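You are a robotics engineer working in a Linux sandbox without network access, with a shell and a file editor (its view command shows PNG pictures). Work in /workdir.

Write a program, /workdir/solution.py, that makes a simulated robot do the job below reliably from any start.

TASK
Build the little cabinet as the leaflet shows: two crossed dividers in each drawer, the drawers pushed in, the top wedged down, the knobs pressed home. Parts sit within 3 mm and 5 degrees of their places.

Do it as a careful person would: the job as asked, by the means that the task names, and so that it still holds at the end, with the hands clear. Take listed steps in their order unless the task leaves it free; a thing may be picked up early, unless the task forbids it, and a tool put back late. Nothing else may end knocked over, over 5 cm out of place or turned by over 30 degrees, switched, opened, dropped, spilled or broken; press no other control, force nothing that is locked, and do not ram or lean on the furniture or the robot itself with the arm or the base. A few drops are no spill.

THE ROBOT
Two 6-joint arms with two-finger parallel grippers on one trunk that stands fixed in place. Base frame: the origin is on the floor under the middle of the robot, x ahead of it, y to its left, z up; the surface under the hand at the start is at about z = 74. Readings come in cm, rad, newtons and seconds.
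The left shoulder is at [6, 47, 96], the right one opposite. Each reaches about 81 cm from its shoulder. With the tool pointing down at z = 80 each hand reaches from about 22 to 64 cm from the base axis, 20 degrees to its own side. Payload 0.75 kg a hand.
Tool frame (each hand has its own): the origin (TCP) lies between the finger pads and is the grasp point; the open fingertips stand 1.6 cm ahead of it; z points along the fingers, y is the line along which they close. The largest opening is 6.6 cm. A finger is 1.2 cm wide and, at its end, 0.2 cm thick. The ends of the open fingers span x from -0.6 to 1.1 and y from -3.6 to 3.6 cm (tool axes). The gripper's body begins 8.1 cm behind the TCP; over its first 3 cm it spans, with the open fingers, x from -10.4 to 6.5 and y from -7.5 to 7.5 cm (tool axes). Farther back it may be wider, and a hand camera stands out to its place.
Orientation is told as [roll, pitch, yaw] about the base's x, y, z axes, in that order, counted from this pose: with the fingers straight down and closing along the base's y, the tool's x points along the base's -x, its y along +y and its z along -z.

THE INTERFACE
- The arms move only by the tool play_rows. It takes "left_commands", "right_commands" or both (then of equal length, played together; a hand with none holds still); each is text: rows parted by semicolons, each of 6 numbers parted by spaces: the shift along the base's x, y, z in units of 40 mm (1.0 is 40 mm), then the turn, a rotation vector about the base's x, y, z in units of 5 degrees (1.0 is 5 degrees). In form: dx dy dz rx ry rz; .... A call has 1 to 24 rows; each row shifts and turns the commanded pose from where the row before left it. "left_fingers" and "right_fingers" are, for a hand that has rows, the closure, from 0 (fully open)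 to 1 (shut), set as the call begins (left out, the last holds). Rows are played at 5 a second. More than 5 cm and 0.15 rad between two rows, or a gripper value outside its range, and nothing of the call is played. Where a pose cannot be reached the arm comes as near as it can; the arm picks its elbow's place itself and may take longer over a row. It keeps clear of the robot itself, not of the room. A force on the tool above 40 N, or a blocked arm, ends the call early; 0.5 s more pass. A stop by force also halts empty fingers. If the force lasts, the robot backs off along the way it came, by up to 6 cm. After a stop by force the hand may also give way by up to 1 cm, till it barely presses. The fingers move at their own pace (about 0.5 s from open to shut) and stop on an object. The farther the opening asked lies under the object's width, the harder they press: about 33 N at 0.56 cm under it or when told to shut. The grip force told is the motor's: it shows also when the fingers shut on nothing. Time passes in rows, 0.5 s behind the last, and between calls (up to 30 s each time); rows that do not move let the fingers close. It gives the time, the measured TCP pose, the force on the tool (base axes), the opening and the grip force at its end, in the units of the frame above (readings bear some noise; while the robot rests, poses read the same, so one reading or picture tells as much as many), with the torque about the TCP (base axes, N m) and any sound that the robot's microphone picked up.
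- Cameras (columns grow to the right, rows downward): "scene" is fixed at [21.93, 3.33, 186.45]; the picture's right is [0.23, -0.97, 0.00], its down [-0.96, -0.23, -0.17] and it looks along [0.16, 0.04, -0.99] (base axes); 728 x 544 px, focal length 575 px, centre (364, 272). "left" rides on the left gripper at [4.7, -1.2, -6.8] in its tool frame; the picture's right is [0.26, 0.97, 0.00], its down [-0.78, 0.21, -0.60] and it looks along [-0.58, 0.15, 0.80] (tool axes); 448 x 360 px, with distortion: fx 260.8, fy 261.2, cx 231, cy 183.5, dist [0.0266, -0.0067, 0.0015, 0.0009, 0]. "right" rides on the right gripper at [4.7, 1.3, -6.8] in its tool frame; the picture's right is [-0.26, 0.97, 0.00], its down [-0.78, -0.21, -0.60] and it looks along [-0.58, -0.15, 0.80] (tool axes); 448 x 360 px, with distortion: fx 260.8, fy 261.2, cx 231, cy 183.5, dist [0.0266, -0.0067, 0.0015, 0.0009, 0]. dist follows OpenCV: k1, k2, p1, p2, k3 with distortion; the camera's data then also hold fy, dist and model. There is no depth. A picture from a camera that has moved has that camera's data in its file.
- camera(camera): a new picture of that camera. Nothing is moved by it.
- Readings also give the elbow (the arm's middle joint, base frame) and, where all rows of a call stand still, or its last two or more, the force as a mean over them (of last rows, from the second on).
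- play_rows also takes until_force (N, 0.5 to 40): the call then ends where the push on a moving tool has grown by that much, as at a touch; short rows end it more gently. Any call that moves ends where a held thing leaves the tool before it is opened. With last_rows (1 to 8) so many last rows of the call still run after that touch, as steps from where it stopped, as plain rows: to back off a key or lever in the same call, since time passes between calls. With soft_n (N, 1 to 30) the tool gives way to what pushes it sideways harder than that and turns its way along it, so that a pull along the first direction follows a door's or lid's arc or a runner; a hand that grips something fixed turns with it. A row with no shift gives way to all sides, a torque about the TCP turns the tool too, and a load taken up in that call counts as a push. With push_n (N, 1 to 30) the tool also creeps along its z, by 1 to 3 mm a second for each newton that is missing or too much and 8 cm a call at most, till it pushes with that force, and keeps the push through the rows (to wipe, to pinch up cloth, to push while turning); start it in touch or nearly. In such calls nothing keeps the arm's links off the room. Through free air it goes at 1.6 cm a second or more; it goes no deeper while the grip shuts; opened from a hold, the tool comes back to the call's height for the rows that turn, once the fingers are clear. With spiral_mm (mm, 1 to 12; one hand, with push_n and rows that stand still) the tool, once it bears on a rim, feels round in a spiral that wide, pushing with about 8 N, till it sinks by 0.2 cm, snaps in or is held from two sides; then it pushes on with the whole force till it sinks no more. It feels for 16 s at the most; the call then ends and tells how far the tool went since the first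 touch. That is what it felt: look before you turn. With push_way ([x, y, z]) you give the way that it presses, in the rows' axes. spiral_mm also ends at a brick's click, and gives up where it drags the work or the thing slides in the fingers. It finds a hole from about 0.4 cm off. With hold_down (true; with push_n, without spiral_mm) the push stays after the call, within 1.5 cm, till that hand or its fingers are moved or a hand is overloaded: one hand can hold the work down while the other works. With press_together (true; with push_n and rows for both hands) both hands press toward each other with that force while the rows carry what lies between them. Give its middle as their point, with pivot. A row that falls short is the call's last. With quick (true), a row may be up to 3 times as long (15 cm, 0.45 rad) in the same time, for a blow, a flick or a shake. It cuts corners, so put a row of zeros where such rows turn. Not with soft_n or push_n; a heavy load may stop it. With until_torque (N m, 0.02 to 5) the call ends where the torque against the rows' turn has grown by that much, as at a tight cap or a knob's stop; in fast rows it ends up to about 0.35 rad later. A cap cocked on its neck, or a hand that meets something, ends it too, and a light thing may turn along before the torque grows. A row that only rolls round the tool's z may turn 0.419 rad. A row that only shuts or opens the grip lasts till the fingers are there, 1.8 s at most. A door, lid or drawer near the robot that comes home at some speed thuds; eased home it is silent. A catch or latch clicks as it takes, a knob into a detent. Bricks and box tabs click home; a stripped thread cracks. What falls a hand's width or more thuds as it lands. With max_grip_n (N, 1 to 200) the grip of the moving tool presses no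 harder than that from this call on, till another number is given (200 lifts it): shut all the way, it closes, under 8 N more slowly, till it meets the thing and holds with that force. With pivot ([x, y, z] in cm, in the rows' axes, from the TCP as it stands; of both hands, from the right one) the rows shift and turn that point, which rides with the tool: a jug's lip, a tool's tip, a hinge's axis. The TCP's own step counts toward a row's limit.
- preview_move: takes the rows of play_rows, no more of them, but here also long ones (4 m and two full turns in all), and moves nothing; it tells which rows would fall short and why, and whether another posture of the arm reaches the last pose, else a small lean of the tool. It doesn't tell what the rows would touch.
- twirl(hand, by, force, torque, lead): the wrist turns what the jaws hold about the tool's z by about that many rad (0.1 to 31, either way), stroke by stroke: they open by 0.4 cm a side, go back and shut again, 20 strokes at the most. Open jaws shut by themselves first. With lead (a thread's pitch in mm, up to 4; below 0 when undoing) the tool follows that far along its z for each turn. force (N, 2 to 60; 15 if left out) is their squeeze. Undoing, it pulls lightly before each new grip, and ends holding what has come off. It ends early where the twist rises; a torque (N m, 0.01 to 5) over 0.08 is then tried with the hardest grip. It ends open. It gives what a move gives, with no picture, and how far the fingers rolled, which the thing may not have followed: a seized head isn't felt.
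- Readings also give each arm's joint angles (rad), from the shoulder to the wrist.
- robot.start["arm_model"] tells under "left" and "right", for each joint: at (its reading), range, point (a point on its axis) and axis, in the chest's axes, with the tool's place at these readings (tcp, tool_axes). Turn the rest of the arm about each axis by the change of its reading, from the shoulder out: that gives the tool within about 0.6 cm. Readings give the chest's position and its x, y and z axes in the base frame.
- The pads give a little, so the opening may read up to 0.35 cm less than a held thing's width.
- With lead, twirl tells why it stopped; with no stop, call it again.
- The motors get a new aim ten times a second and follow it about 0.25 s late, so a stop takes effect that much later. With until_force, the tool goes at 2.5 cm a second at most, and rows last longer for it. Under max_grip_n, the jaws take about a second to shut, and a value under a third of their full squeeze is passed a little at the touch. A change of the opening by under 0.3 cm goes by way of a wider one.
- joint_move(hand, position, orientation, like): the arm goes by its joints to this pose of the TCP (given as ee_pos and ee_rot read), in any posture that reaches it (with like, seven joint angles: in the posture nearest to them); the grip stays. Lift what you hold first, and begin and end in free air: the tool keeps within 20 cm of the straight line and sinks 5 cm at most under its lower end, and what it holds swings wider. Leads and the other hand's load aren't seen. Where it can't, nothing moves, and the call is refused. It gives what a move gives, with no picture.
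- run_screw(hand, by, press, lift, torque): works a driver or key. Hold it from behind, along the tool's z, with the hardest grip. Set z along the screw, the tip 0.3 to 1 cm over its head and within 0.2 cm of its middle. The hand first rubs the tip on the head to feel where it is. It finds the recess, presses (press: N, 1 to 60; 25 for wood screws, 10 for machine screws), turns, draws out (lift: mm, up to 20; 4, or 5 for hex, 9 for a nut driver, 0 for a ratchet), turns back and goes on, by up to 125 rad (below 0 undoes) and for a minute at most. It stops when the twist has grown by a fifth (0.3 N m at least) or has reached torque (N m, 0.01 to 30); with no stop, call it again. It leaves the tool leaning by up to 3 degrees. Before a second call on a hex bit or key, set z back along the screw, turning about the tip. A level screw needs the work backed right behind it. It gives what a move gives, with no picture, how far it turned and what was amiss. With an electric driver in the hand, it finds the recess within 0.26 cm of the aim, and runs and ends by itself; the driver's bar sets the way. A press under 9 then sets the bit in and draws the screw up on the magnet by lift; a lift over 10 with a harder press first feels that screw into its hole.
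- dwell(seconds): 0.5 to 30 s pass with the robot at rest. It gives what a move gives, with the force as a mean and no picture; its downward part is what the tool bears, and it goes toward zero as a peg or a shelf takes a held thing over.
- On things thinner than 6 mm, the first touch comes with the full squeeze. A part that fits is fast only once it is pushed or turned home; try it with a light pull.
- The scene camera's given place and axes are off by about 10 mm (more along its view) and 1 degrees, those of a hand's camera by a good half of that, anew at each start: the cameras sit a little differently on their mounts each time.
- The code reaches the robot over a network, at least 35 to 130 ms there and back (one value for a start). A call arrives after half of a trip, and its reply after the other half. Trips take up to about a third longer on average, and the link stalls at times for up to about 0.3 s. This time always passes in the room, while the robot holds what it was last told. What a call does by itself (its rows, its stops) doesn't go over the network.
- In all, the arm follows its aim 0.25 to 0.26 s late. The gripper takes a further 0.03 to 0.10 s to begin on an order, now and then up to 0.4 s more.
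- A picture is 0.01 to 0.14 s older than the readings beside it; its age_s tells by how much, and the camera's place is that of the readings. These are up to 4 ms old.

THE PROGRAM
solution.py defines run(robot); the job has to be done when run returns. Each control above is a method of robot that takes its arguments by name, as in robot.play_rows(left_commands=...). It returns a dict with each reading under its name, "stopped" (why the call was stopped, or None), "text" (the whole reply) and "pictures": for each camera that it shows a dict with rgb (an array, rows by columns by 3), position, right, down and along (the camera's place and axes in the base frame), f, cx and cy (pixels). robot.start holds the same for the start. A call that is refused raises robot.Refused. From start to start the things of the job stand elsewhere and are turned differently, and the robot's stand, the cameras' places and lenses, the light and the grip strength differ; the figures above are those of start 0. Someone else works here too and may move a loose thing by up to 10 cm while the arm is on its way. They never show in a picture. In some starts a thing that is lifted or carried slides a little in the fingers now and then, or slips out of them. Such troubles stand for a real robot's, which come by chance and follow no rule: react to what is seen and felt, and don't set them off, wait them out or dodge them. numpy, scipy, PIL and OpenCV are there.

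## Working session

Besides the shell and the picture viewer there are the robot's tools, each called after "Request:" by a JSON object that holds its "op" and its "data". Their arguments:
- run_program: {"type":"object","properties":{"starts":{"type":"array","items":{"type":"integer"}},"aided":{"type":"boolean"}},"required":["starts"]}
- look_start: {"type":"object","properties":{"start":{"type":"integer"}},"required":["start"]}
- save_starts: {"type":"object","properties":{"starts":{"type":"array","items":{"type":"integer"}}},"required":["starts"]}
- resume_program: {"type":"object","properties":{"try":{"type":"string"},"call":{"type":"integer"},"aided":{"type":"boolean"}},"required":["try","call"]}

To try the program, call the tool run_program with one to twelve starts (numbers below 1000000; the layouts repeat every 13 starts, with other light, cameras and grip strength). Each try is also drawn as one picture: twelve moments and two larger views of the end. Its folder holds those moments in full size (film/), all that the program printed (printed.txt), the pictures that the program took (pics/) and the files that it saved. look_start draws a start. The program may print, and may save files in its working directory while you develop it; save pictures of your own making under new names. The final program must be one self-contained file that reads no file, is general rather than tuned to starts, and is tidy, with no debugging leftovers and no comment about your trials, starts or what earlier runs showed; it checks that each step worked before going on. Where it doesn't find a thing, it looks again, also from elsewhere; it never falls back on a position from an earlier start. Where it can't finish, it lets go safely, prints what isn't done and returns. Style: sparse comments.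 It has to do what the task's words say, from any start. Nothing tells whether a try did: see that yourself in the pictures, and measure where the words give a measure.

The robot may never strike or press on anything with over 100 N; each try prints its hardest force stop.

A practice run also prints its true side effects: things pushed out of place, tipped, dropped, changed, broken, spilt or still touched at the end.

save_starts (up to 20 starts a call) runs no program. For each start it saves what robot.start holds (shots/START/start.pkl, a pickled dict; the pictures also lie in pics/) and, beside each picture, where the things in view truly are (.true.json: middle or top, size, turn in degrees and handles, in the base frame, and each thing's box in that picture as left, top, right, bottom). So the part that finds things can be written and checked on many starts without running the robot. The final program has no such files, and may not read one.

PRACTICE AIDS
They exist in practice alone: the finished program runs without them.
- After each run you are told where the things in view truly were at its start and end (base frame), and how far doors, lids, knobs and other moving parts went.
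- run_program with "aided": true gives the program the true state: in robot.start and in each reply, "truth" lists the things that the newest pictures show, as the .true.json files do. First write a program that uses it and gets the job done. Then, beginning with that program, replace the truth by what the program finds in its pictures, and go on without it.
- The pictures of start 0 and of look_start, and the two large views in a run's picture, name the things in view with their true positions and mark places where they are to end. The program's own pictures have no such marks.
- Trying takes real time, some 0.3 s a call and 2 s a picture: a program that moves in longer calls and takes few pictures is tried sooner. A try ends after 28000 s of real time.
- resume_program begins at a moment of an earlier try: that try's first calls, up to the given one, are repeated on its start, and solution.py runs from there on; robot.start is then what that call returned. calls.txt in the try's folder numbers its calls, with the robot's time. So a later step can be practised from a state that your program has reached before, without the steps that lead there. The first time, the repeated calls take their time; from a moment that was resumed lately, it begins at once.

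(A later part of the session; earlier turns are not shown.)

View /workdir/v/a.png

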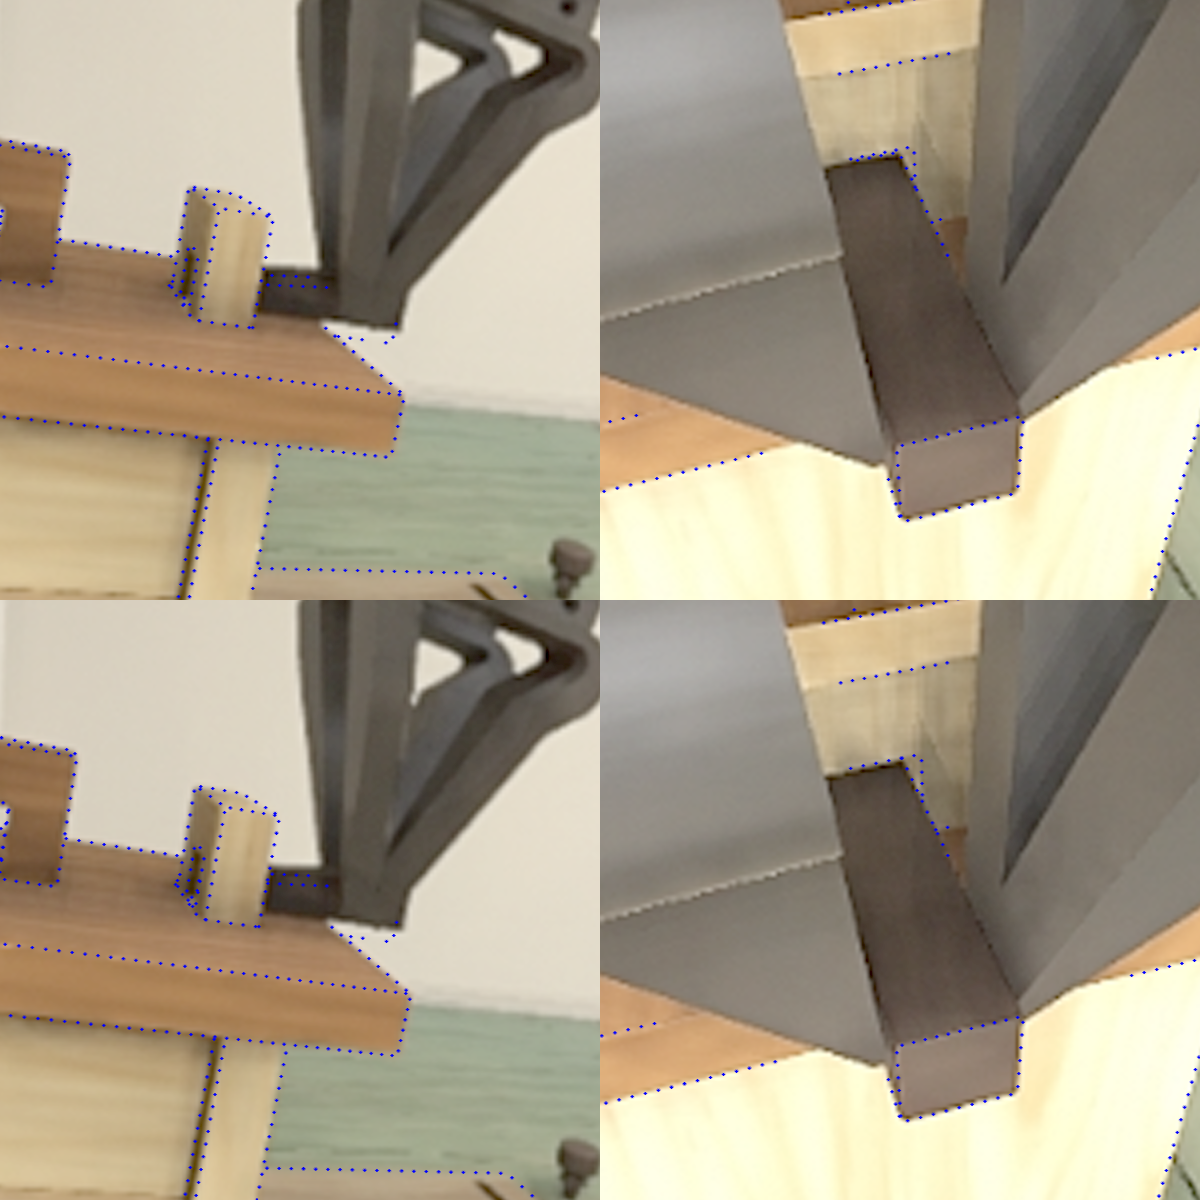

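```bash
cd /workdir && wc -l src/*.py && cat src/k_hands.py
```

```text
   124 src/a_geom.py
    45 src/b_kin.py
   143 src/c_shape.py
    98 src/d_parts.py
   302 src/e_vision.py
   286 src/f_find.py
   168 src/g_arm.py
   298 src/h_bench.py
   271 src/i_survey.py
   324 src/j_plan.py
   462 src/k_hands.py
   107 src/l_press.py
   222 src/m_job.py
    28 src/n_run.py
  2878 total
def slippage(now, before):
    """How far a thing has slid or turned in the fingers between two of its poses in the hand."""
    off = now @ inv(before)
    return max(norm(apply(off, FINGER_TIP) - FINGER_TIP), 4 * norm(rotvec(off[:3, :3])))


class Hands(Planner):
    """Takes parts, feels them into their seats and lets them go."""

    def seated(self, thing, seat, short=0.0):
        """Takes the thing to be in its seat, about so far from home."""
        thing.put(seat.short_by(np.clip(short, 0, 0.8 * seat.depth)), seat.parent)
        thing.seat = seat
        self.belief.reset(thing, spread_about(pose(seat.lead), 0.05 + 0.12 * np.abs(seat.own_way), seat.wobble))

    def unsure(self, thing, shift, turn):
        """Allows that the thing has moved, in the ways that are open to it."""
        if self.holder(thing):
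            tip = inv(thing.local) @ pose(FINGER_TIP - EZ)
            covariance = spread_about(tip, (shift, 0.1 * shift, shift), (0.2 * turn, turn, 0.2 * turn))
        elif thing.parent is None:
            covariance = lying(thing.T, shift, turn, *(shift, turn) * (thing.shape in BOARDS))
            for side in self.all_of(*SIDES.values()):
                if side.parent is thing and self.the(TOP).parent is not thing:
                    self.belief.loosen(side, spread(0.1 * min(shift, 0.3), min(2 * turn, 0.04) * vec(1, 0.2, 0.1)))
        elif thing.seat:
            self.seated(thing, thing.seat, thing.seat.shortfall(thing))
            covariance = spread(min(shift, 0.25 * thing.seat.depth) * thing.seat.own_way, 0)
        else:
            covariance = spread(min(0.5 * shift, 0.3), min(0.5 * turn, 0.06))
        self.belief.loosen(thing, covariance)

    def confirm(self, things, *arms):
        """Looks, and widens the search till those of the things that should be in view are found, with what bears them."""
        bases = {thing.root: middle_of(thing.root) for thing in things if thing.root in self.things}
        drawers = [drawer for drawer in self.all_of(DRAWER) if drawer.parent in bases]
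        matches, views = self.look(*arms), self.views
        for stage, widening in enumerate(((0.3, 0.05), (0.5, 0.1), (1.2, 0.25), None)):
            lost = ([thing for thing in bases if matches.get(thing, 1) < 0.52]
                    or [thing for thing in things if matches.get(thing, 1) < 0.5])
            crept = [drawer for drawer in drawers if matches.get(drawer, 1) < 0.5 and stage < 2]
            if not lost and not crept:
                break
            if widening is None:
                raise Trouble(f"the {lost[0].name} is not where it was")
            if stage == 1 and any(thing.parent is None and thing.shape not in RESTS for thing in lost):
                self.check_scene()
            for thing in lost + crept:
                self.unsure(thing, *widening)
            for arm in arms:
                self.belief.loosen(arm, ARM_DRIFT * 100 * bool(lost))
            matches, self.views = self.learn(views), views
        for thing, place in bases.items():
            if norm(middle_of(thing) - place) > 1.5:
                raise Trouble(f"the {thing.name} has been moved")

    def inspect(self, thing):
        """Looks at a mounted thing with either free hand; a small part that is not there is taken for lost."""
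        point, small, missed = middle_of(thing), thing.shape in RESTS, False
        for arm in sorted(self.arms, key=lambda arm: norm(point - SHOULDER[arm.side])):
            if not arm.held and self.observe(arm, [thing], point):
                self.confirm([thing.root], arm)
                self.unsure(thing, 0.4, 0.04)
                if self.learn(self.views).get(thing, 0) > 0.55 or (small and self.darkness(thing, self.views[0]) > 0.5):
                    return
                missed = True
        if missed:
            if small and thing not in self.fast:
                self.things.remove(thing)
            raise Trouble(f"the {thing.name} is not in its place")

    def holds(self, arm):
        return -0.45 < arm.gap - arm.plan.grip.width < 0.3

    def check_hold(self, arm):
        if not self.holds(arm):
            raise Trouble(f"the {arm.held.name} is not held")

    def find_in_hand(self, arm):
        """Looks at the held thing, which may have slid in the fingers; tells how far it is from the planned grip."""
        self.check_hold(arm)
        thing, start, planned = arm.held, arm.held.local, inv(arm.plan.grip.T)
        self.views = [self.view(arm)]

        def tried(local, shift, turn, odds):
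            thing.local = local
            prior = spread_about(inv(local) @ pose(FINGER_TIP), (shift, 0.04, shift), (0.015, turn, 0.015))
            fit = Fit(self.views, [thing], self.things, [thing], prior, 4).search(1, 500)
            return fit.score * odds, fit.overall(), thing.local, prior
        results, down = [tried(start, 0.1, 0.012, 1.0), tried(start, 0.25, 0.06, 0.78)], arm.tool.T[2, :3] * (-1, 0, -1)
        if results[0][1] < 0.75:
            results += [tried(moved(planned, drop * down, turn * EY, FINGER_TIP), 0.25, 0.06, 0.65)
                        for drop in (0, 0.6, 1.2, 1.8) for turn in (0, -0.17, 0.17, -0.5, 0.5)]
        _, match, local, prior = max(results, key=lambda result: result[0])
        thing.local = local if match > 0.5 else start
        if match <= 0.5:
            raise Trouble(f"the {thing.name} is not to be seen in the hand")
        self.belief.loosen(thing, prior / 4)
        self.learn(self.views)
        return slippage(thing.local, planned)

    def lies_well(self, arm):
        """Whether the held thing is seen in the hand, about as planned."""
        try:
            return self.find_in_hand(arm) < 1.2
        except Trouble:
            self.check_hold(arm)
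            return False

    def grasp(self, thing, plan):
        arm, grip = plan.arm, plan.grip

        def target():
            return thing.T @ plan.like @ grip.T
        self.travel(arm, arm.solve(backed(target(), STAND_OFF)), grip.opening, not self.holder(thing))
        for _ in range(3):
            self.unsure(thing, 0.06, 0.01)
            self.confirm([thing], arm)
            if norm(backed(target(), STAND_OFF)[:3, 3] - arm.tool.place) < 0.8:
                break
            self.slide(arm, backed(target(), STAND_OFF))
        self.follow(arm, self.line(arm, backed(target(), STAND_OFF), backed(target(), 1), 1.0)
                    + self.line(arm, backed(target(), 1), target(), 0.5))
        self.settle(arm, target(), 0.13)
        self.rest(arm, 0, 3)
        arm.plan = plan
        if not self.holds(arm):
            self.let_go(arm)
            raise Trouble(f"the fingers missed the {thing.name}")
        slip = inv(arm.tool.T) @ target() @ pose(FINGER_TIP)
        thing.put(arm.tool.T @ pose(slip[:3, 3] * (1, 0, 1), rot(EY * rotvec(slip[:3, :3])[1]))
                  @ inv(grip.T @ pose(FINGER_TIP)), arm.tool)
        self.belief.reset(thing, spread_about(grip.T @ pose(FINGER_TIP), (0.1, 0.05, 0.1), (0.015, 0.02, 0.015)))
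        arm.held = thing

    def pick(self, thing, plan):
        """Takes the thing and lifts it clear; if it slides in the fingers, sets it down and takes it anew."""
        arm, parent = plan.arm, thing.parent
        fallen = parent is None and thing.shape in BOARDS
        if fallen:
            self.lost[thing] = middle_of(thing)
        for tries_left in (3, 2, 1, 0):
            self.grasp(thing, plan)
            start, arm.load = thing.T, KINDS[thing.shape].mass
            if fallen:
                del self.lost[thing]
            elif parent is None:
                thing.home = Seat(start)
            elif thing.home is None:
                thing.home = Seat(inv(parent.T) @ start, parent, RACK_DEPTH, [thing.shape.low * EZ])
            self.slide(arm, moved(arm.tool.T, LIFT * EZ), 0.6)
            if self.find_in_hand(arm) < 0.6 or fallen or not tries_left:
                return
            self.slide(arm, moved(self.carrying(arm, start), 0.1 * EZ), 0.4)
            self.release(arm, parent, start)
            plan.like = np.eye(4)
            self.belief.reset(thing, spread((0.2, 0.2, 0.05), (0.02, 0.02, 0.05)))

    def let_go(self, arm):
        arm.held, arm.load = None, 0.0
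        self.rest(arm, arm.plan.grip.parting, 1)
        self.slide(arm, backed(arm.tool.T, 4), 0.8)

    def release(self, arm, parent, T):
        arm.load = 0.0
        self.rest(arm, rows=1)
        arm.held.put(T, parent)
        self.let_go(arm)

    def carrying(self, arm, T):
        """The tool's pose that brings the held thing to a pose."""
        return T @ inv(arm.held.local)

    def lag(self, arm, seat):
        """How far the held thing's hindmost leading point is short of its seat, and how far the thing is beside its way."""
        off = apply(inv(seat.T) @ arm.held.T, seat.leads) - seat.leads
        along = off @ seat.own_way
        return -along.min(), off.mean(0) - along.mean() * seat.own_way

    def approach(self, arm, seat):
        """Carries the held thing to just before its seat and lines it up by sight; tells which hands see it."""
        self.travel(arm, arm.solve(self.carrying(arm, seat.short_by(seat.depth + HOVER, 5 * seat.entry))))
        self.unsure(seat.root, 0.05, 0.005)
        self.find_in_hand(arm)
        self.slide(arm, self.carrying(arm, seat.short_by(seat.depth + 1, 4 * seat.entry)), 0.6)
        self.confirm([arm.held, seat.root], arm)
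        point = apply(seat.short_by(seat.depth), seat.lead)
        own = unit(point - arm.camera.place)
        if not self.observe(self.other(arm), [arm.held, seat.parent], point, liking=lambda along: -2 * abs(along @ own)):
            return [arm]
        self.confirm([arm.held, seat.root], self.other(arm))
        return self.arms

    def review(self, arm, seat, eyes):
        """Looks after a touch, which may have turned the held thing in the fingers or shifted the work."""
        self.check_hold(arm)
        before = arm.held.local
        self.unsure(arm.held, 0.06, 0.05)
        self.unsure(seat.root, 0.08, 0.007)
        self.confirm([arm.held, seat.root], *eyes)
        if slippage(arm.held.local, before) > 1.2:
            arm.held.local = before
            raise Trouble(f"the {arm.held.name} has slid in the fingers")

    def dip(self, arm, seat, beside, deep):
        """Moves the held thing from just before its seat to so deep into it, allowing for how it drifted aside before."""
        drift = np.mean(seat.drifts[-3:] or [0], 0)
        aim = beside - drift ** 3 / (drift ** 2 + 0.1 ** 2)
        before, within = (self.carrying(arm, seat.short_by(seat.depth + ahead, aim)) for ahead in (0.4, -deep))
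        self.slide(arm, before, 0.5)
        self.settle(arm, before, 0.09, apply(arm.held.local, seat.lead), 2)
        self.follow(arm, self.line(arm, before, within, 0.35))
        seat.drifts.append((self.lag(arm, seat)[1] - aim).clip(-0.4, 0.4))

    def peck(self, arm, seat, enters, play=0.07, tries=8):
        """Tries the held thing at its seat, each time where a hit is likeliest, till it enters."""
        errors = self.rng.standard_t(3, (300, 3)) * 0.04 * (1 - np.abs(seat.own_way))
        odds, offset = np.ones(len(errors)), np.zeros(3)
        kinship = np.exp(-np.sum((errors[:, None] - errors) ** 2, 2) / (2 * play ** 2))
        for _ in range(tries):
            if enters(seat.entry + offset):
                return
            odds *= 1 - 0.6 * np.all(np.abs(self.lag(arm, seat)[1] - seat.entry - errors) < play, 1)
            offset = errors[np.argmax(kinship @ odds)]
            self.slide(arm, moved(arm.tool.T, -0.6 * seat.way), 0.5)
        raise Trouble(f"the {arm.held.name} does not enter")

    def drive(self, arm, seat, eyes, short=0.0, force=3.0):
        """Pushes the entered thing on along its way in stages, and rocks it where it sticks."""
        left, beside = self.lag(arm, seat)
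        track, drift, stage, stalls = beside.clip(-0.1, 0.1) * (seat.entry == 0) + 0.5 * seat.entry, np.zeros(3), 0.9, 0

        def aim(distance):
            return self.carrying(arm, seat.short_by(max(distance, short - 0.15), track - drift))
        while left > short + (0.25 if stalls > 2 else 0.12):
            if stalls > 4 or left > seat.depth - 0.15:
                raise Trouble(f"the {arm.held.name} sticks")
            if stalls:
                point = apply(arm.held.T, seat.lead)
                self.follow(arm, [arm.joints(moved(aim(left - 0.15 * k), self.rng.normal(0, 0.08, 3),
                                                   self.rng.normal(0, 0.01, 3), point)) for k in range(6)],
                            force=seat.way * force * stalls / 2)
            else:
                self.slide(arm, aim(left - stage), 0.5)
            wanted = min(left - short, 0.75 if stalls else stage)
            self.check_hold(arm)
            if stage < 1 or -arm.force @ seat.way > 7 or left - self.lag(arm, seat)[0] < wanted - 0.3:
                self.review(arm, seat, eyes)
            before, (left, beside) = left, self.lag(arm, seat)
            drift = (drift + (beside - track - (beside - track).clip(-0.1, 0.1)) * (seat.entry == 0)).clip(-0.3, 0.3)
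            stalls = 0 if before - left > max(0.6 * wanted, 0.2) else stalls + 1
            stage = 0.9 if stalls else 1.8

    def work_in(self, arm, seat, eyes, short):
        def enters(beside):
            self.dip(arm, seat, beside, 0.65)
            self.review(arm, seat, eyes)
            left, beside = self.lag(arm, seat)
            return left < seat.depth - 0.33 and norm(beside - seat.entry) < 0.35
        self.peck(arm, seat, enters)
        self.drive(arm, seat, eyes, short)

    def face(self, thing, way, plan, make_room=True):
        """Brings the shut fingers to just before the thing."""
        self.travel(plan.arm, plan.arm.solve(thing.T @ pose(-1.5 * way) @ plan.grip.T), 0, make_room)
        self.confirm([thing.root], plan.arm)

    def touch(self, thing, way, plan):
        """Lays the shut fingers against the thing."""
        near = thing.T @ pose(-0.5 * way) @ plan.grip.T
        self.slide(plan.arm, near, 0.5)
        self.settle(plan.arm, near, 0.12)
        self.slide(plan.arm, thing.T @ pose(0.1 * way) @ plan.grip.T, 0.3)

    def withdraw(self, arm, way):
        """Stops pressing and backs off."""
        self.follow(arm, [arm.q] * 3 + self.line(arm, arm.tool.T, moved(arm.tool.T, -3 * way), 0.8))

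    def push(self, thing, seat, point, force=3.0):
        """Pushes a loose thing home with the shut fingers."""
        plan = self.plan_push(thing, seat, [point], self.arms, force * seat.way)
        if plan is None:
            raise Trouble(f"no hand reaches the {thing.name} to push it")
        arm = plan.arm
        self.face(thing, seat.own_way, plan)
        self.touch(thing, seat.own_way, plan)
        try:
            home = seat.short_by(-0.2) @ plan.grip.T
            self.slide(arm, home, 0.4, force=seat.way * force / 2)
            self.follow(arm, [arm.joints(home)] * 4, force=seat.way * force)
            self.seated(thing, seat, (point - apply(inv(seat.T) @ arm.tool.T @ inv(plan.grip.T), point)) @ seat.own_way)
            self.unsure(seat.root, 0.15, 0.01)
        finally:
            self.withdraw(arm, seat.way)
        self.confirm([thing], arm)

    def insert(self, arm, seat, short=0.0):
        """Brings the held thing into a seat and lets it go."""
        thing, thing.seat = arm.held, seat
        eyes = self.approach(arm, seat)
        try:
            self.work_in(arm, seat, eyes, short)
        except Trouble:
            if self.holds(arm):
                self.slide(arm, moved(arm.tool.T, (self.lag(arm, seat)[0] - seat.depth - 1) * seat.way), 0.5)
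            raise
        left = self.lag(arm, seat)[0] if seat.way[2] > -0.5 else 0.0
        self.release(arm, seat.parent, thing.T)
        self.seated(thing, seat, left)
        self.unsure(seat.root, 0.03, 0.005)
        self.confirm([thing], arm)

    def lay_down(self, arm, T):
        """Sets the held thing on the table."""
        thing, seat = arm.held, Seat(T)
        self.travel(arm, arm.solve(self.carrying(arm, seat.short_by(HOVER))))
        self.lies_well(arm)
        self.slide(arm, self.carrying(arm, seat.short_by(0.4)), 0.5)
        self.settle(arm, self.carrying(arm, seat.short_by(0.4)), 0.2)
        self.slide(arm, self.carrying(arm, seat.short_by(-0.2)), 0.25)
        T = moved(T, (thing.place - seat.place) * (1, 1, 0))
        self.release(arm, None, laid_flat(WEDGE, T) if thing.shape is WEDGE else T)
        self.belief.reset(thing, lying(thing.T, 0.3, 0.05, 0.02, 0.002))
        self.confirm([thing], arm)

    def put_back(self, arm):
        home = arm.plan.interim or arm.held.home
        if home and home.parent:
            self.insert(arm, home)
        elif home:
            self.lay_down(arm, home.T)

    def put_aside(self, arm):
        for T, _ in self.free_places(arm.held, arm.held.place[:2], ()):
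            qs = [arm.solve(self.carrying(arm, moved(T, height * EZ))) for height in (0, HOVER)]
            if all(q is not None for q in qs) and self.room(arm, qs, None) < math.inf:
                return self.lay_down(arm, T)

    def move(self, thing, seat, plan):
        """Brings a thing to a place where it is to wait."""
        plan.interim = seat
        self.pick(thing, plan)
        self.put_back(plan.arm)

    def hand_over(self, thing, T, giving, taking):
        self.pick(thing, giving)
        self.travel(giving.arm, giving.arm.solve(self.carrying(giving.arm, T)))
        self.find_in_hand(giving.arm)
        self.grasp(thing, taking)
        taking.arm.load, thing.home = KINDS[thing.shape].mass, None
        self.let_go(giving.arm)
        self.find_in_hand(taking.arm)

    def holder(self, thing):
        return next((arm for arm in self.arms if arm.held is thing), None)

    def relocate(self, thing, near, onward=lambda: 0.0, avoid=()):
        """Moves a thing to a better place on the table; tells whether there was one."""
        move = self.plan_move(thing, near, onward, avoid)
        if move:
            self.move(thing, *move)
        return bool(move)

    def shove(self, thing):
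        """Pushes a thing that no grip takes some way along the table; it must then be found anew."""
        sweep = self.plan_shove(thing)
        if sweep:
            arm, start, end = sweep
            self.travel(arm, arm.solve(moved(start, LIFT * EZ)), 0)
            self.slide(arm, start, 0.6)
            self.settle(arm, start, 0.13)
            thing.local = moved(thing.T, 0.6 * between(start, end)[0])
            self.mislay(thing)
            self.slide(arm, end, 0.5)
            self.slide(arm, moved(arm.tool.T, LIFT * EZ - 0.1 * between(start, end)[0]), 0.6)

    def make_handy(self, thing, placings):
        """Moves a thing that no grip brings to its seat to where one may; tells whether it could."""
        if thing.shape not in DIVIDERS:
            return thing.parent is None and (self.relocate(thing, HANDY, lambda: self.cost_of(thing, placings))
                                             or thing.shape in RESTS and self.relocate(thing, HANDY, lambda: 5 * toppled(thing)))
        if thing.parent and tilt_of(thing.T) < 0.3:
            return False
        stopover = self.plan_stopover(thing)
        if stopover:
            self.move(thing, *stopover[1:])
            return True
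        return self.relocate(thing, thing.place[:2], lambda: (self.plan_stopover(thing) or [math.inf])[0])

    def fetch(self, thing, seat):
        """Takes a part in a grip that suits its seat, by way of other places or of the other hand if it must."""
        for _ in range(4):
            placings = self.placings(thing, seat)
            plan = self.plan(thing, placings)
            if (plan is None or plan.cost > AWKWARD) and thing.shape is BACK:
                handover = self.plan_handover(thing, placings)
                if handover and (plan is None or handover[2].cost < plan.cost - 0.5):
                    return self.hand_over(thing, *handover)
            if plan:
                return self.pick(thing, plan)
            if not self.make_handy(thing, placings):
                break
        if thing.parent is None and thing.shape in (*RESTS, *DIVIDERS):
            self.shove(thing)
        raise Trouble(f"no grip brings the {thing.name} to its place")

    def mount(self, thing, seat):
        """Takes a part to its seat, from wherever it has got to."""
        if seat.has(thing):
            return self.inspect(thing)
        if not self.holder(thing):
            self.fetch(thing, seat)
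        arm = self.holder(thing)
        self.insert(arm, seat, arm.plan.short)

    def mislay(self, thing):
        """Notes that the thing lies in an unknown way, somewhere below where it was."""
        if thing.shape in RESTS:
            self.things.remove(thing)
        else:
            self.lost[thing] = vec(*middle_of(thing)[:2], TABLE + 1.5)
            thing.put(laid_flat(thing.shape, thing.T))
            self.belief.reset(thing, spread(0.1, 0.01))

    def recover(self, afresh):
        """Gets a clear view after a trouble; to begin afresh, the hands put back what they hold."""
        for arm in self.arms:
            if arm.held and not self.holds(arm):
                self.mislay(arm.held)
                arm.held, arm.load = None, 0.0
            if arm.held and (afresh or arm.plan.interim or not self.lies_well(arm)):
                self.put_back(arm)
        for arm in self.arms:
            if arm.adrift or not arm.held:
                self.park(arm)
        self.anchor()
        for thing, point in list(self.lost.items()):
            seat = self.find_fallen(thing, point)
            if seat:
                self.seated(thing, seat)
            del self.lost[thing]
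            for arm in self.arms:
                self.park(arm)
        if not self.check_scene():
            for arm in self.arms:
                self.park(arm)
            self.check_scene()
        self.things = [thing for thing in self.things if thing.parent or thing.shape not in RESTS]
        self.note_small_parts(self.views[0])

    def attempt(self, step, *arguments):
        """Does a step; after a trouble it looks again and tries anew."""
        for count in range(8):
            try:
                if count:
                    self.recover(count % 2 == 0)
                else:
                    self.check_scene()
                return step(*arguments)
            except Trouble as trouble:
                last = trouble
        raise last
```

```bash
cd /workdir && cat src/g_arm.py src/h_bench.py
```

```text
MOUNTS = {"left": pose((4.75, -1.25, -6.845), rot((-0.5442, -0.4183, 1.2642))),
          "right": pose((4.75, 1.25, -6.845), rot((-0.4491, -0.5826, 1.7588)))}
OPEN = 6.6
FINGER_TIP = vec(0.35, 0, 1.47)
# How far a joint stays off its command: per N m of the arm's weight, per N m of a push, and by its friction (rad).
SAG, GIVE = vec(2.85, 2.85, 2.85, 8.2, 6.7, 12) / 1000, vec(12, 4.5, 5, 24, 12, 40) / 1000
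FRICTION, FRICTION_BY_LOAD = vec(5.5, 3.8, 7.2, 2.4, 1.5, 6) / 1000, vec(0, 1.2, 0, 1.9, 1.7, 0) / 1000
# Doubt about the joints' zeros, the shoulder's pose and the fingers' pose on the wrist.
ARM_DOUBT = np.diag(np.repeat([0.012, 0.04, 0.6, 0.006, 0.2, 0.008], 3) ** 2)
ARM_DRIFT = np.diag(np.repeat([0, 0.0004, 0.01, 0, 0.01, 0.0004], 3) ** 2)
READING_DOUBT = spread(0.02, 0.001)


class Arm:
    """Where an arm truly is, from its readings and the errors found in them so far."""

    def __init__(self, side):
        self.side = side
        self.zero, self.base, self.tip = np.zeros(6), np.eye(4), np.eye(4)
        self.tool = Frame(np.eye(4), None, PALM)
        self.camera = Frame(MOUNTS[side], self.tool)
        self.fingers = [Frame(np.eye(4), self.tool, FINGERS[sign]) for sign in (1, -1)]
        self.limbs = [Frame(np.eye(4), None, LIMB), Frame(np.eye(4), None, LIMB)]
        self.body = [self.tool] + self.fingers + self.limbs
        self.q, self.angles, self.gap, self.force, self.trail = np.zeros(6), None, OPEN, np.zeros(3), []
        self.aim, self.bias, self.adrift = np.eye(4), np.zeros(6), False
        self.held, self.plan, self.load = None, None, 0.0

    def read(self, reply):
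        self.q = inverse(self.side, pose(reply[self.side + "_ee_pos"], from_rpy(reply[self.side + "_ee_rot"])))
        self.angles, self.gap = list(reply[self.side + "_joint angles"]), reply[self.side + "_finger_gap"]
        self.force = vec(*reply[self.side + "_ft_force"])
        self.refresh()

    def read_picture(self, picture):
        self.q = inverse(self.side, given_pose(picture) @ inv(MOUNTS[self.side]))
        self.refresh()

    def refresh(self):
        T, points, axes = forward(self.side, self.q + self.zero)
        self.tool.local = self.base @ T @ self.tip
        for finger, sign in zip(self.fingers, (1, -1)):
            finger.local = pose((0, sign * self.gap / 2, 0))
        for limb, start, end in zip(self.limbs, points[1:3], points[2:4]):
            along = unit(end - start)
            limb.local = self.base @ pose(start, np.column_stack([np.cross(axes[1], along), axes[1], along]))

    def pose_at(self, q):
        return self.base @ forward(self.side, q + self.zero)[0] @ self.tip

    def read_tip(self):
        return apply(forward(self.side, self.q)[0], FINGER_TIP)

    def joints(self, T):
        return inverse(self.side, inv(self.base) @ T @ inv(self.tip)) - self.zero

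    def solve(self, T):
        """Joint readings that bring the tool to a pose; None if it is out of reach."""
        q = self.joints(T)
        return q if np.all(q > JOINT_LOW) and np.all(q < JOINT_HIGH) else None

    def reach(self, *poses):
        """For arrays of poses that follow one another: the runs of joint readings, and the strain of each run."""
        qs = self.joints(np.stack(np.broadcast_arrays(*poses), -3))
        return qs, strain(qs)

    @contextlib.contextmanager
    def imagined(self, q):
        now, self.q = self.q, q
        self.refresh()
        try:
            yield
        finally:
            self.q = now
            self.refresh()

    def sensitivity(self):
        """How the tool's pose, in its own axes, changes with the arm's errors."""
        T = self.tool.local
        by_base = np.eye(6)
        by_base[:3, 3:] = -skew(T[:3, 3] - SHOULDER[self.side])
        moves = np.hstack([jacobian(self.side, self.q + self.zero), by_base])
        return np.hstack([np.kron(np.eye(2), T[:3, :3].T) @ moves, np.eye(6)])

    def nudge(self, change):
        self.zero = self.zero + change[:6]
        self.base = moved(np.eye(4), change[6:9], change[9:12], SHOULDER[self.side]) @ self.base
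        self.tip = self.tip @ pose(change[12:15], rot(change[15:]))
        self.refresh()

    def command(self, q, sense, force=(0, 0, 0)):
        """The aim under which the joints rest at q, each having come in the given sense, and press with a force."""
        T, points, axes = forward(self.side, q)
        torque, push = np.zeros(6), 0.01 * np.cross(axes, apply(T, FINGER_TIP) - points) @ force
        for mass, place, last in ((1.19, points[2], 1), (1.05, apply(T, (-1.2, 0, -10.2)), 5), (self.load, T[:3, 3], 5)):
            arms = place - points
            torque += 0.0981 * mass * (arms[:, 0] * axes[:, 1] - arms[:, 1] * axes[:, 0]) * (np.arange(6) <= last)
        return q + self.bias - SAG * torque + GIVE * push + sense * (FRICTION + FRICTION_BY_LOAD * np.abs(torque))

    def strength(self, q, way):
        """The force along a way beyond which the robot would take the arm for blocked."""
        give = self.command(q, 0, way) - self.command(q, 0)
        return min(0.112 / np.abs(give).max(), 7 / norm(jacobian(self.side, q)[:3] @ give))

    def cloud(self, qs, gap, cargo=()):
        """Points on the hand, the forearm and the cargo at each posture, and the radius that each stands for."""
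        fingers = [FINGERS[sign].skin(0.7) + (0, sign * gap / 2, 0) for sign in (1, -1)]
        groups = fingers + [apply(T, shape.skin(1.2)) for shape, T in cargo] + [PALM.skin(1.8)]
        local = np.concatenate(groups)
        radii = np.concatenate([np.zeros(len(local) - len(groups[-1])), np.full(len(groups[-1]), 0.4), np.full(9, 4.0)])
        cloud = []
        for q in qs:
            T, points, _ = forward(self.side, q + self.zero)
            cloud.append(np.concatenate([apply(self.base @ T @ self.tip, local), np.linspace(points[2], points[3], 9)]))
        return np.array(cloud), radii


class Belief:
    """One Kalman filter over the arms' errors, the scene camera and the poses of the things."""

    def __init__(self, arms):
        self.P, self.slots = np.zeros((0, 0)), {}
        self.owners = {arm.tool: arm for arm in arms}
        for arm in arms:
            self.reset(arm, ARM_DOUBT)

    def reset(self, key, covariance):
        if key not in self.slots:
            self.slots[key] = slice(len(self.P), len(self.P) + len(covariance))
            self.P = np.pad(self.P, (0, len(covariance)))
        s = self.slots[key]
        self.P[s], self.P[:, s] = 0, 0
        self.P[s, s] = covariance

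    def loosen(self, key, covariance):
        self.P[self.slots[key], self.slots[key]] += covariance

    def movers(self, frames):
        """The uncertain frames that these ride on."""
        found = []
        for frame in frames:
            while frame is not None:
                if frame not in found and (frame in self.slots or frame in self.owners):
                    found.append(frame)
                frame = frame.parent
        return found

    def prior(self, frames):
        A, noise = np.zeros((6 * len(frames), len(self.P))), 1e-9 * np.eye(6 * len(frames))
        for k, frame in enumerate(frames):
            rows = slice(6 * k, 6 * k + 6)
            if frame in self.owners:
                A[rows, self.slots[self.owners[frame]]] = self.owners[frame].sensitivity()
                noise[rows, rows] = READING_DOUBT
            else:
                A[rows, self.slots[frame]] = np.eye(6)
        return A, A @ self.P @ A.T + noise

    def absorb(self, fit):
        twist = np.concatenate([Frame(local).twist_to(frame.local) for frame, local in zip(fit.free, fit.origin)])
        fit.restore()
        A, prior = self.prior(fit.free)
        gain = np.linalg.solve(prior, A @ self.P).T
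        change = gain @ twist
        self.P -= gain @ (prior - fit.covariance) @ gain.T
        self.P = (self.P + self.P.T) / 2
        for key, s in self.slots.items():
            key.nudge(change[s])
PARKED = {"left": pose((27, 56, 107), TOOL_DOWN), "right": pose((28, -52, 107), TOOL_DOWN)}
FAR = 3.0


class Trouble(Exception):
    """A step did not work; the job looks again and tries anew."""


def least_gap(cloud, radii, things, floor=True):
    """For each set of points, its least distance from the things and the table, up to FAR."""
    gaps = np.minimum((cloud[..., 2] - radii).min(1) - TABLE, FAR) if floor else np.full(len(cloud), FAR)
    low, high = (cloud - radii[:, None]).min(1) - FAR, (cloud + radii[:, None]).max(1) + FAR
    for thing in things:
        T, shape = thing.T, thing.shape
        middle, half = apply(T, shape.middle), np.abs(T[:3, :3]) @ (shape.high - shape.middle)
        sets = np.nonzero(np.all((low < middle + half) & (high > middle - half), 1))[0]
        if len(sets):
            local = apply(inv(T), cloud[sets])
            beyond = np.abs(local - shape.middle) - (shape.high - shape.middle)
            apart = np.maximum(np.maximum(beyond[..., 0], beyond[..., 1]), beyond[..., 2])
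            near = apart - radii < gaps[sets, None]
            if near.any():
                apart[near] = np.maximum(apart[near], shape.distance(local[near]))
            gaps[sets] = np.minimum(gaps[sets], (apart - radii).min(1))
    return gaps


def shortest_path(ends, batches, cost, passable):
    """Nodes that lead from one end to the other, with more batches of them taken as needed; None if none do."""
    nodes, known = list(ends), {}
    for batch in batches:
        nodes += batch
        costs = np.array([[cost(a, b) for b in nodes] for a in nodes])
        for _ in range(100):
            for (i, j), free in known.items():
                if not free:
                    costs[i, j] = costs[j, i] = 0
            before = dijkstra(costs, indices=1, return_predecessors=True)[1]
            if before[0] < 0:
                break
            path = [0]
            while path[-1] != 1:
                path.append(before[path[-1]])
            for i, j in zip(path, path[1:]):
                if (i, j) not in known:
                    known[i, j] = passable(nodes[i], nodes[j])
                if not known[i, j]:
                    break
            else:
                return [nodes[i] for i in path]
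    return None


def rows_between(a, b):
    """About how many rows a straight run of the joints takes."""
    d = b - a
    return max(math.hypot(55 * d[0], 45 * d[1] + 25 * d[2], 22 * d[2], 12 * d[3], 15 * d[4]) / 4.5,
               math.hypot(abs(d[0]) * 0.5 + abs(d[5]) + 0.7 * abs(d[3]), d[1] + d[2] + d[4]) / 0.15)


def eased(count):
    share = np.arange(1, count + 1) / count
    return 0.2 * share + 0.8 * share ** 2 * (3 - 2 * share)


def lying(T, shift, turn, rise=0.0, tilt=0.0):
    """Covariance, in a thing's own axes, of shifts and turns on the table."""
    return spread_about(pose(R=T[:3, :3].T), (shift, shift, rise), (tilt, tilt, turn))


class Bench:
    """The robot, what it believes about the table, and the means to look and to move."""

    def __init__(self, robot):
        self.robot = robot
        self.left, self.right = self.arms = [Arm("left"), Arm("right")]
        self.belief = Belief(self.arms)
        self.things, self.spots, self.fixtures, self.table = [], [], [Frame(np.eye(4), None, STAND)], None
        self.scene_camera = Frame(given_pose(robot.start["pictures"]["scene"]))
        self.rng, self.snaps, self.fast, self.lost = np.random.default_rng(0), 0, set(), {}
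        self.take(robot.start)

    def take(self, reply):
        for arm in self.arms:
            arm.read(reply)
        self.snaps += "snap" in reply["text"]
        return reply

    def other(self, arm):
        return self.right if arm is self.left else self.left

    def add(self, thing, covariance):
        self.things.append(thing)
        self.belief.reset(thing, covariance)

    # Looking

    def view(self, arm=None):
        name = "scene" if arm is None else arm.side
        picture = self.robot.camera(camera=name)["pictures"][name]
        if arm is None:
            return View(picture, self.scene_camera, self.left.body + self.right.body)
        arm.read_picture(picture)
        self.belief.loosen(arm, ARM_DRIFT)
        return View(picture, arm.camera, arm.fingers + self.other(arm).body)

    def fit(self, views, skip=(), near=False):
        """The best match of all things in view, not yet believed."""
        shown = [thing for thing in self.things if not any(thing.rides_on(frame) for frame in skip)]
        counts = sum(np.bincount(Outline(view, shown, self.things, step=8).owner, minlength=len(shown))
                     for view in views)
        shown = [thing for thing, count in zip(shown, counts) if count > 3]
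        free = self.belief.movers([view.frame for view in views] + shown)
        fit = Fit(views, shown, self.things, free, self.belief.prior(free)[1])
        doubt = 0 if near else fit.doubt()
        if not shown:
            return fit
        if doubt > 6:
            return fit.search(6, 8000)
        return fit.search(2, 1500) if doubt > 1.8 else fit.refine((4, 3, 2))

    def learn(self, views, near=False):
        """Updates the belief from the views; tells how well each thing in them matched."""
        for thing in self.things:
            if thing.parent is None:
                self.belief.loosen(thing, lying(thing.T, 0.006, 0.0006))
        fit = self.fit(views, near=near)
        matches = fit.matches()
        poor = [thing for thing, share in matches.items() if share < (0.4 if thing.parent else 0.52)]
        if poor:
            fit.restore()
            fit = self.fit(views, poor, near)
        if fit.overall() > 0.5:
            self.belief.absorb(fit)
            return matches
        fit.restore()
        return dict.fromkeys(matches, 0.0)

    def look(self, *arms):
        self.views = [self.view(arm) for arm in arms]
        return self.learn(self.views)

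    # Keeping clear

    def cargo(self, arm):
        back = inv(arm.tool.T)
        return [(thing.shape, back @ thing.T) for thing in self.things if thing.rides_on(arm.tool)]

    def obstacles(self, skip=()):
        return [thing for thing in self.things + self.spots + self.fixtures
                if not any(thing.rides_on(frame) for frame in skip)]

    def clearance(self, arm, qs, gap=None, cargo=(), skip=(), alone=False):
        """The least distance of the arm from everything else, at each posture."""
        cloud, radii = arm.cloud(qs, arm.gap if gap is None else gap, cargo)
        gaps = least_gap(cloud, radii, self.obstacles([arm.tool, *skip]))
        return gaps if alone else np.minimum(gaps, least_gap(cloud, radii + 1.5, self.other(arm).body, False))

    def route(self, arm, goal, gap, margin=1.8, effort=7):
        """Postures that lead to the goal by straight runs of the joints; None if there is no way."""
        cargo, ends = self.cargo(arm), np.array([arm.q, goal])
        at_ends = np.minimum(self.clearance(arm, ends, gap, cargo) - 0.15, margin / 3)
        if at_ends[1] < -0.4:
            return None
        places = np.array([arm.pose_at(q)[:3, 3] for q in ends])
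        upright = arm.held is not None and arm.held.shape is DRAWER

        def free(qs):
            poses = np.array([arm.pose_at(q) for q in qs])
            away = np.linalg.norm(poses[:, None, :3, 3] - places, axis=2)
            clear = self.clearance(arm, qs, gap, cargo) > np.minimum((at_ends + margin * away / 8).min(1), margin)
            return clear & ((poses @ arm.held.local)[:, 2, 2] > 0.85) if upright else clear

        def passable(a, b):
            qs = np.linspace(a, b, 3 + int(rows_between(a, b) * 2.5))
            return all(free(qs[k::3]).all() for k in (1, 2, 0))

        def kept(qs):
            qs = [q for q in qs if q is not None and np.all(q > JOINT_LOW) and np.all(q < JOINT_HIGH)]
            return list(itertools.compress(qs, free(qs))) if qs else []

        def batches():
            yield []
            poses = [arm.pose_at(q) for q in ends]
            yield kept([arm.solve(moved(T, way)) for T in poses for way in (
                4 * EZ, 10 * EZ, 18 * EZ, vec(-3, 0, 4), vec(-4, 0, 16), -6 * T[:3, 2], -13 * T[:3, 2])]
                + [q - vec(0, lift, 0, 0, -lift * (q[4] < 1.6), 0) for q in ends for lift in (0.15, 0.35)])
            yield kept(arm.trail[-16:])
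            for count in (10, 20, 30, 40):
                mixed = ends[0] + (ends[1] - ends[0]) * self.rng.uniform(size=(2 * count, 6))
                yield kept([arm.solve(moved(T, way)) for T in poses for way in self.rng.normal(5 * EZ, 4, (count // 2, 3))]
                           + list(self.rng.normal(mixed - vec(0, 0.35, 0, 0, 0, 0), vec(0.35, 0.3, 0.3, 0.2, 0.3, 0.2))))
        return shortest_path(ends, itertools.islice(batches(), effort), lambda a, b: rows_between(a, b) + 2, passable)

    # Moving

    def order(self, control, **arguments):
        """Makes a move; after one that fails, the commanded poses are only known to be about where the arms are."""
        try:
            fault = self.take(control(**arguments))["stopped"]
        except self.robot.Refused as refusal:
            fault = str(refusal)
        if fault:
            for arm in self.arms:
                arm.aim, arm.bias, arm.adrift = forward(arm.side, arm.q)[0], np.zeros(6), True
            raise Trouble(f"a move failed: {fault}")

    def place_joints(self, arm, T):
        """Sets the commanded pose anew, wherever it was."""
        self.order(self.robot.joint_move, hand=arm.side, position=T[:3, 3].tolist(), orientation=to_rpy(T[:3, :3]),
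                   like=arm.angles)
        arm.aim, arm.bias, arm.adrift = T, np.zeros(6), False

    def anchor(self):
        """In free air, makes the commanded poses known again."""
        for arm in self.arms:
            if arm.adrift:
                self.place_joints(arm, forward(arm.side, arm.command(arm.q, 0))[0])

    def rows(self, arm, aims):
        rows = []
        for q in aims:
            T = forward(arm.side, q)[0]
            shift, turn = between(arm.aim, T)
            count = 1 + int(max(norm(shift) / 4.9, norm(turn) / 0.148))
            rows += [" ".join(f"{v / count:.6f}" for v in (*(shift / 4), *(turn / DEG / 5)))] * count
            arm.aim = T
        return rows

    def play(self, aims, gap=None):
        """Sends each of the arms through its commanded postures."""
        rows = {arm.side: self.rows(arm, qs) for arm, qs in aims.items()}
        count = max(map(len, rows.values()))
        fingers = {} if gap is None else {side + "_fingers": float(np.clip(1 - gap / OPEN, 0, 1)) for side in rows}
        for first in range(0, count, 24):
            commands = {side + "_commands": ";".join((own + ["0 0 0 0 0 0"] * (count - len(own)))[first:first + 24])
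                        for side, own in rows.items()}
            self.order(self.robot.play_rows, **commands, **fingers)

    def follow(self, arm, qs, gap=None, force=(0, 0, 0)):
        """Runs through the postures, one a row, making up for sag and friction."""
        at, aims = arm.q, []
        for q in qs:
            sense = np.clip((q - at) / 0.002, -1, 1)
            at = np.where(np.abs(sense) == 1, q, at)
            aims.append(arm.command(q, sense, force))
        self.play({arm: aims}, gap)

    def travel(self, arm, goal, gap=None, make_room=True):
        """Goes to a posture by a free way; the other arm makes room if it must."""
        if goal is None:
            raise Trouble(f"the {arm.side} arm cannot reach")
        path = self.route(arm, goal, gap, effort=2)
        if path is None and make_room:
            self.park(self.other(arm))
        path = path or self.route(arm, goal, gap, effort=5) or self.route(arm, goal, gap, 1.0)
        if path is None:
            raise Trouble(f"the {arm.side} arm finds no free way")
        self.run_along(arm, path, gap)

    def run_along(self, arm, path, gap=None):
        arm.trail += path[:-1]
        self.follow(arm, [a + (b - a) * share for a, b in zip(path, path[1:])
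                          for share in eased(2 + int(1.3 * rows_between(a, b)))], gap)

    def park(self, arm):
        """Takes the arm out of the way; tells whether it moved."""
        goal = arm.solve(PARKED[arm.side])
        path = rows_between(arm.q, goal) > 1 and (self.route(arm, goal, None) or self.route(arm, goal, None, 1.0))
        if path:
            self.run_along(arm, path)
        return bool(path)

    def line(self, arm, start, end, step):
        shift, turn = between(start, end)
        count = 1 + int(max(norm(shift), 15 * norm(turn)) / step)
        qs = [arm.joints(blend(start, end, (k + 1) / count)) for k in range(count)]
        if np.any(np.array(qs) < JOINT_LOW - 0.15) or np.any(np.array(qs) > JOINT_HIGH + 0.08):
            raise Trouble(f"the {arm.side} arm cannot reach")
        return qs

    def slide(self, arm, T, step=1.2, gap=None, force=(0, 0, 0)):
        """Moves the tool straight to a pose; the fingers go first."""
        self.follow(arm, [arm.q] * (0 if gap is None else 2) + self.line(arm, arm.tool.T, T, step), gap, force)

    def settle(self, arm, T, tolerance=0.1, point=FINGER_TIP, tries=3):
        """Corrects the tool in free air till a point on it is where it should be."""
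        goal = arm.joints(T)
        for _ in range(tries):
            if norm(apply(T, point) - apply(arm.tool.T, point)) < tolerance:
                break
            moving = np.abs(goal - arm.q) > 0.002
            self.follow(arm, [goal])
            arm.bias += 0.3 * np.clip(goal - arm.q, -0.01, 0.01) * moving

    def rest(self, arm, gap=None, rows=2):
        """Stays where the arm is, without pressing, while the fingers move."""
        self.follow(arm, [arm.q] * rows, gap)
```

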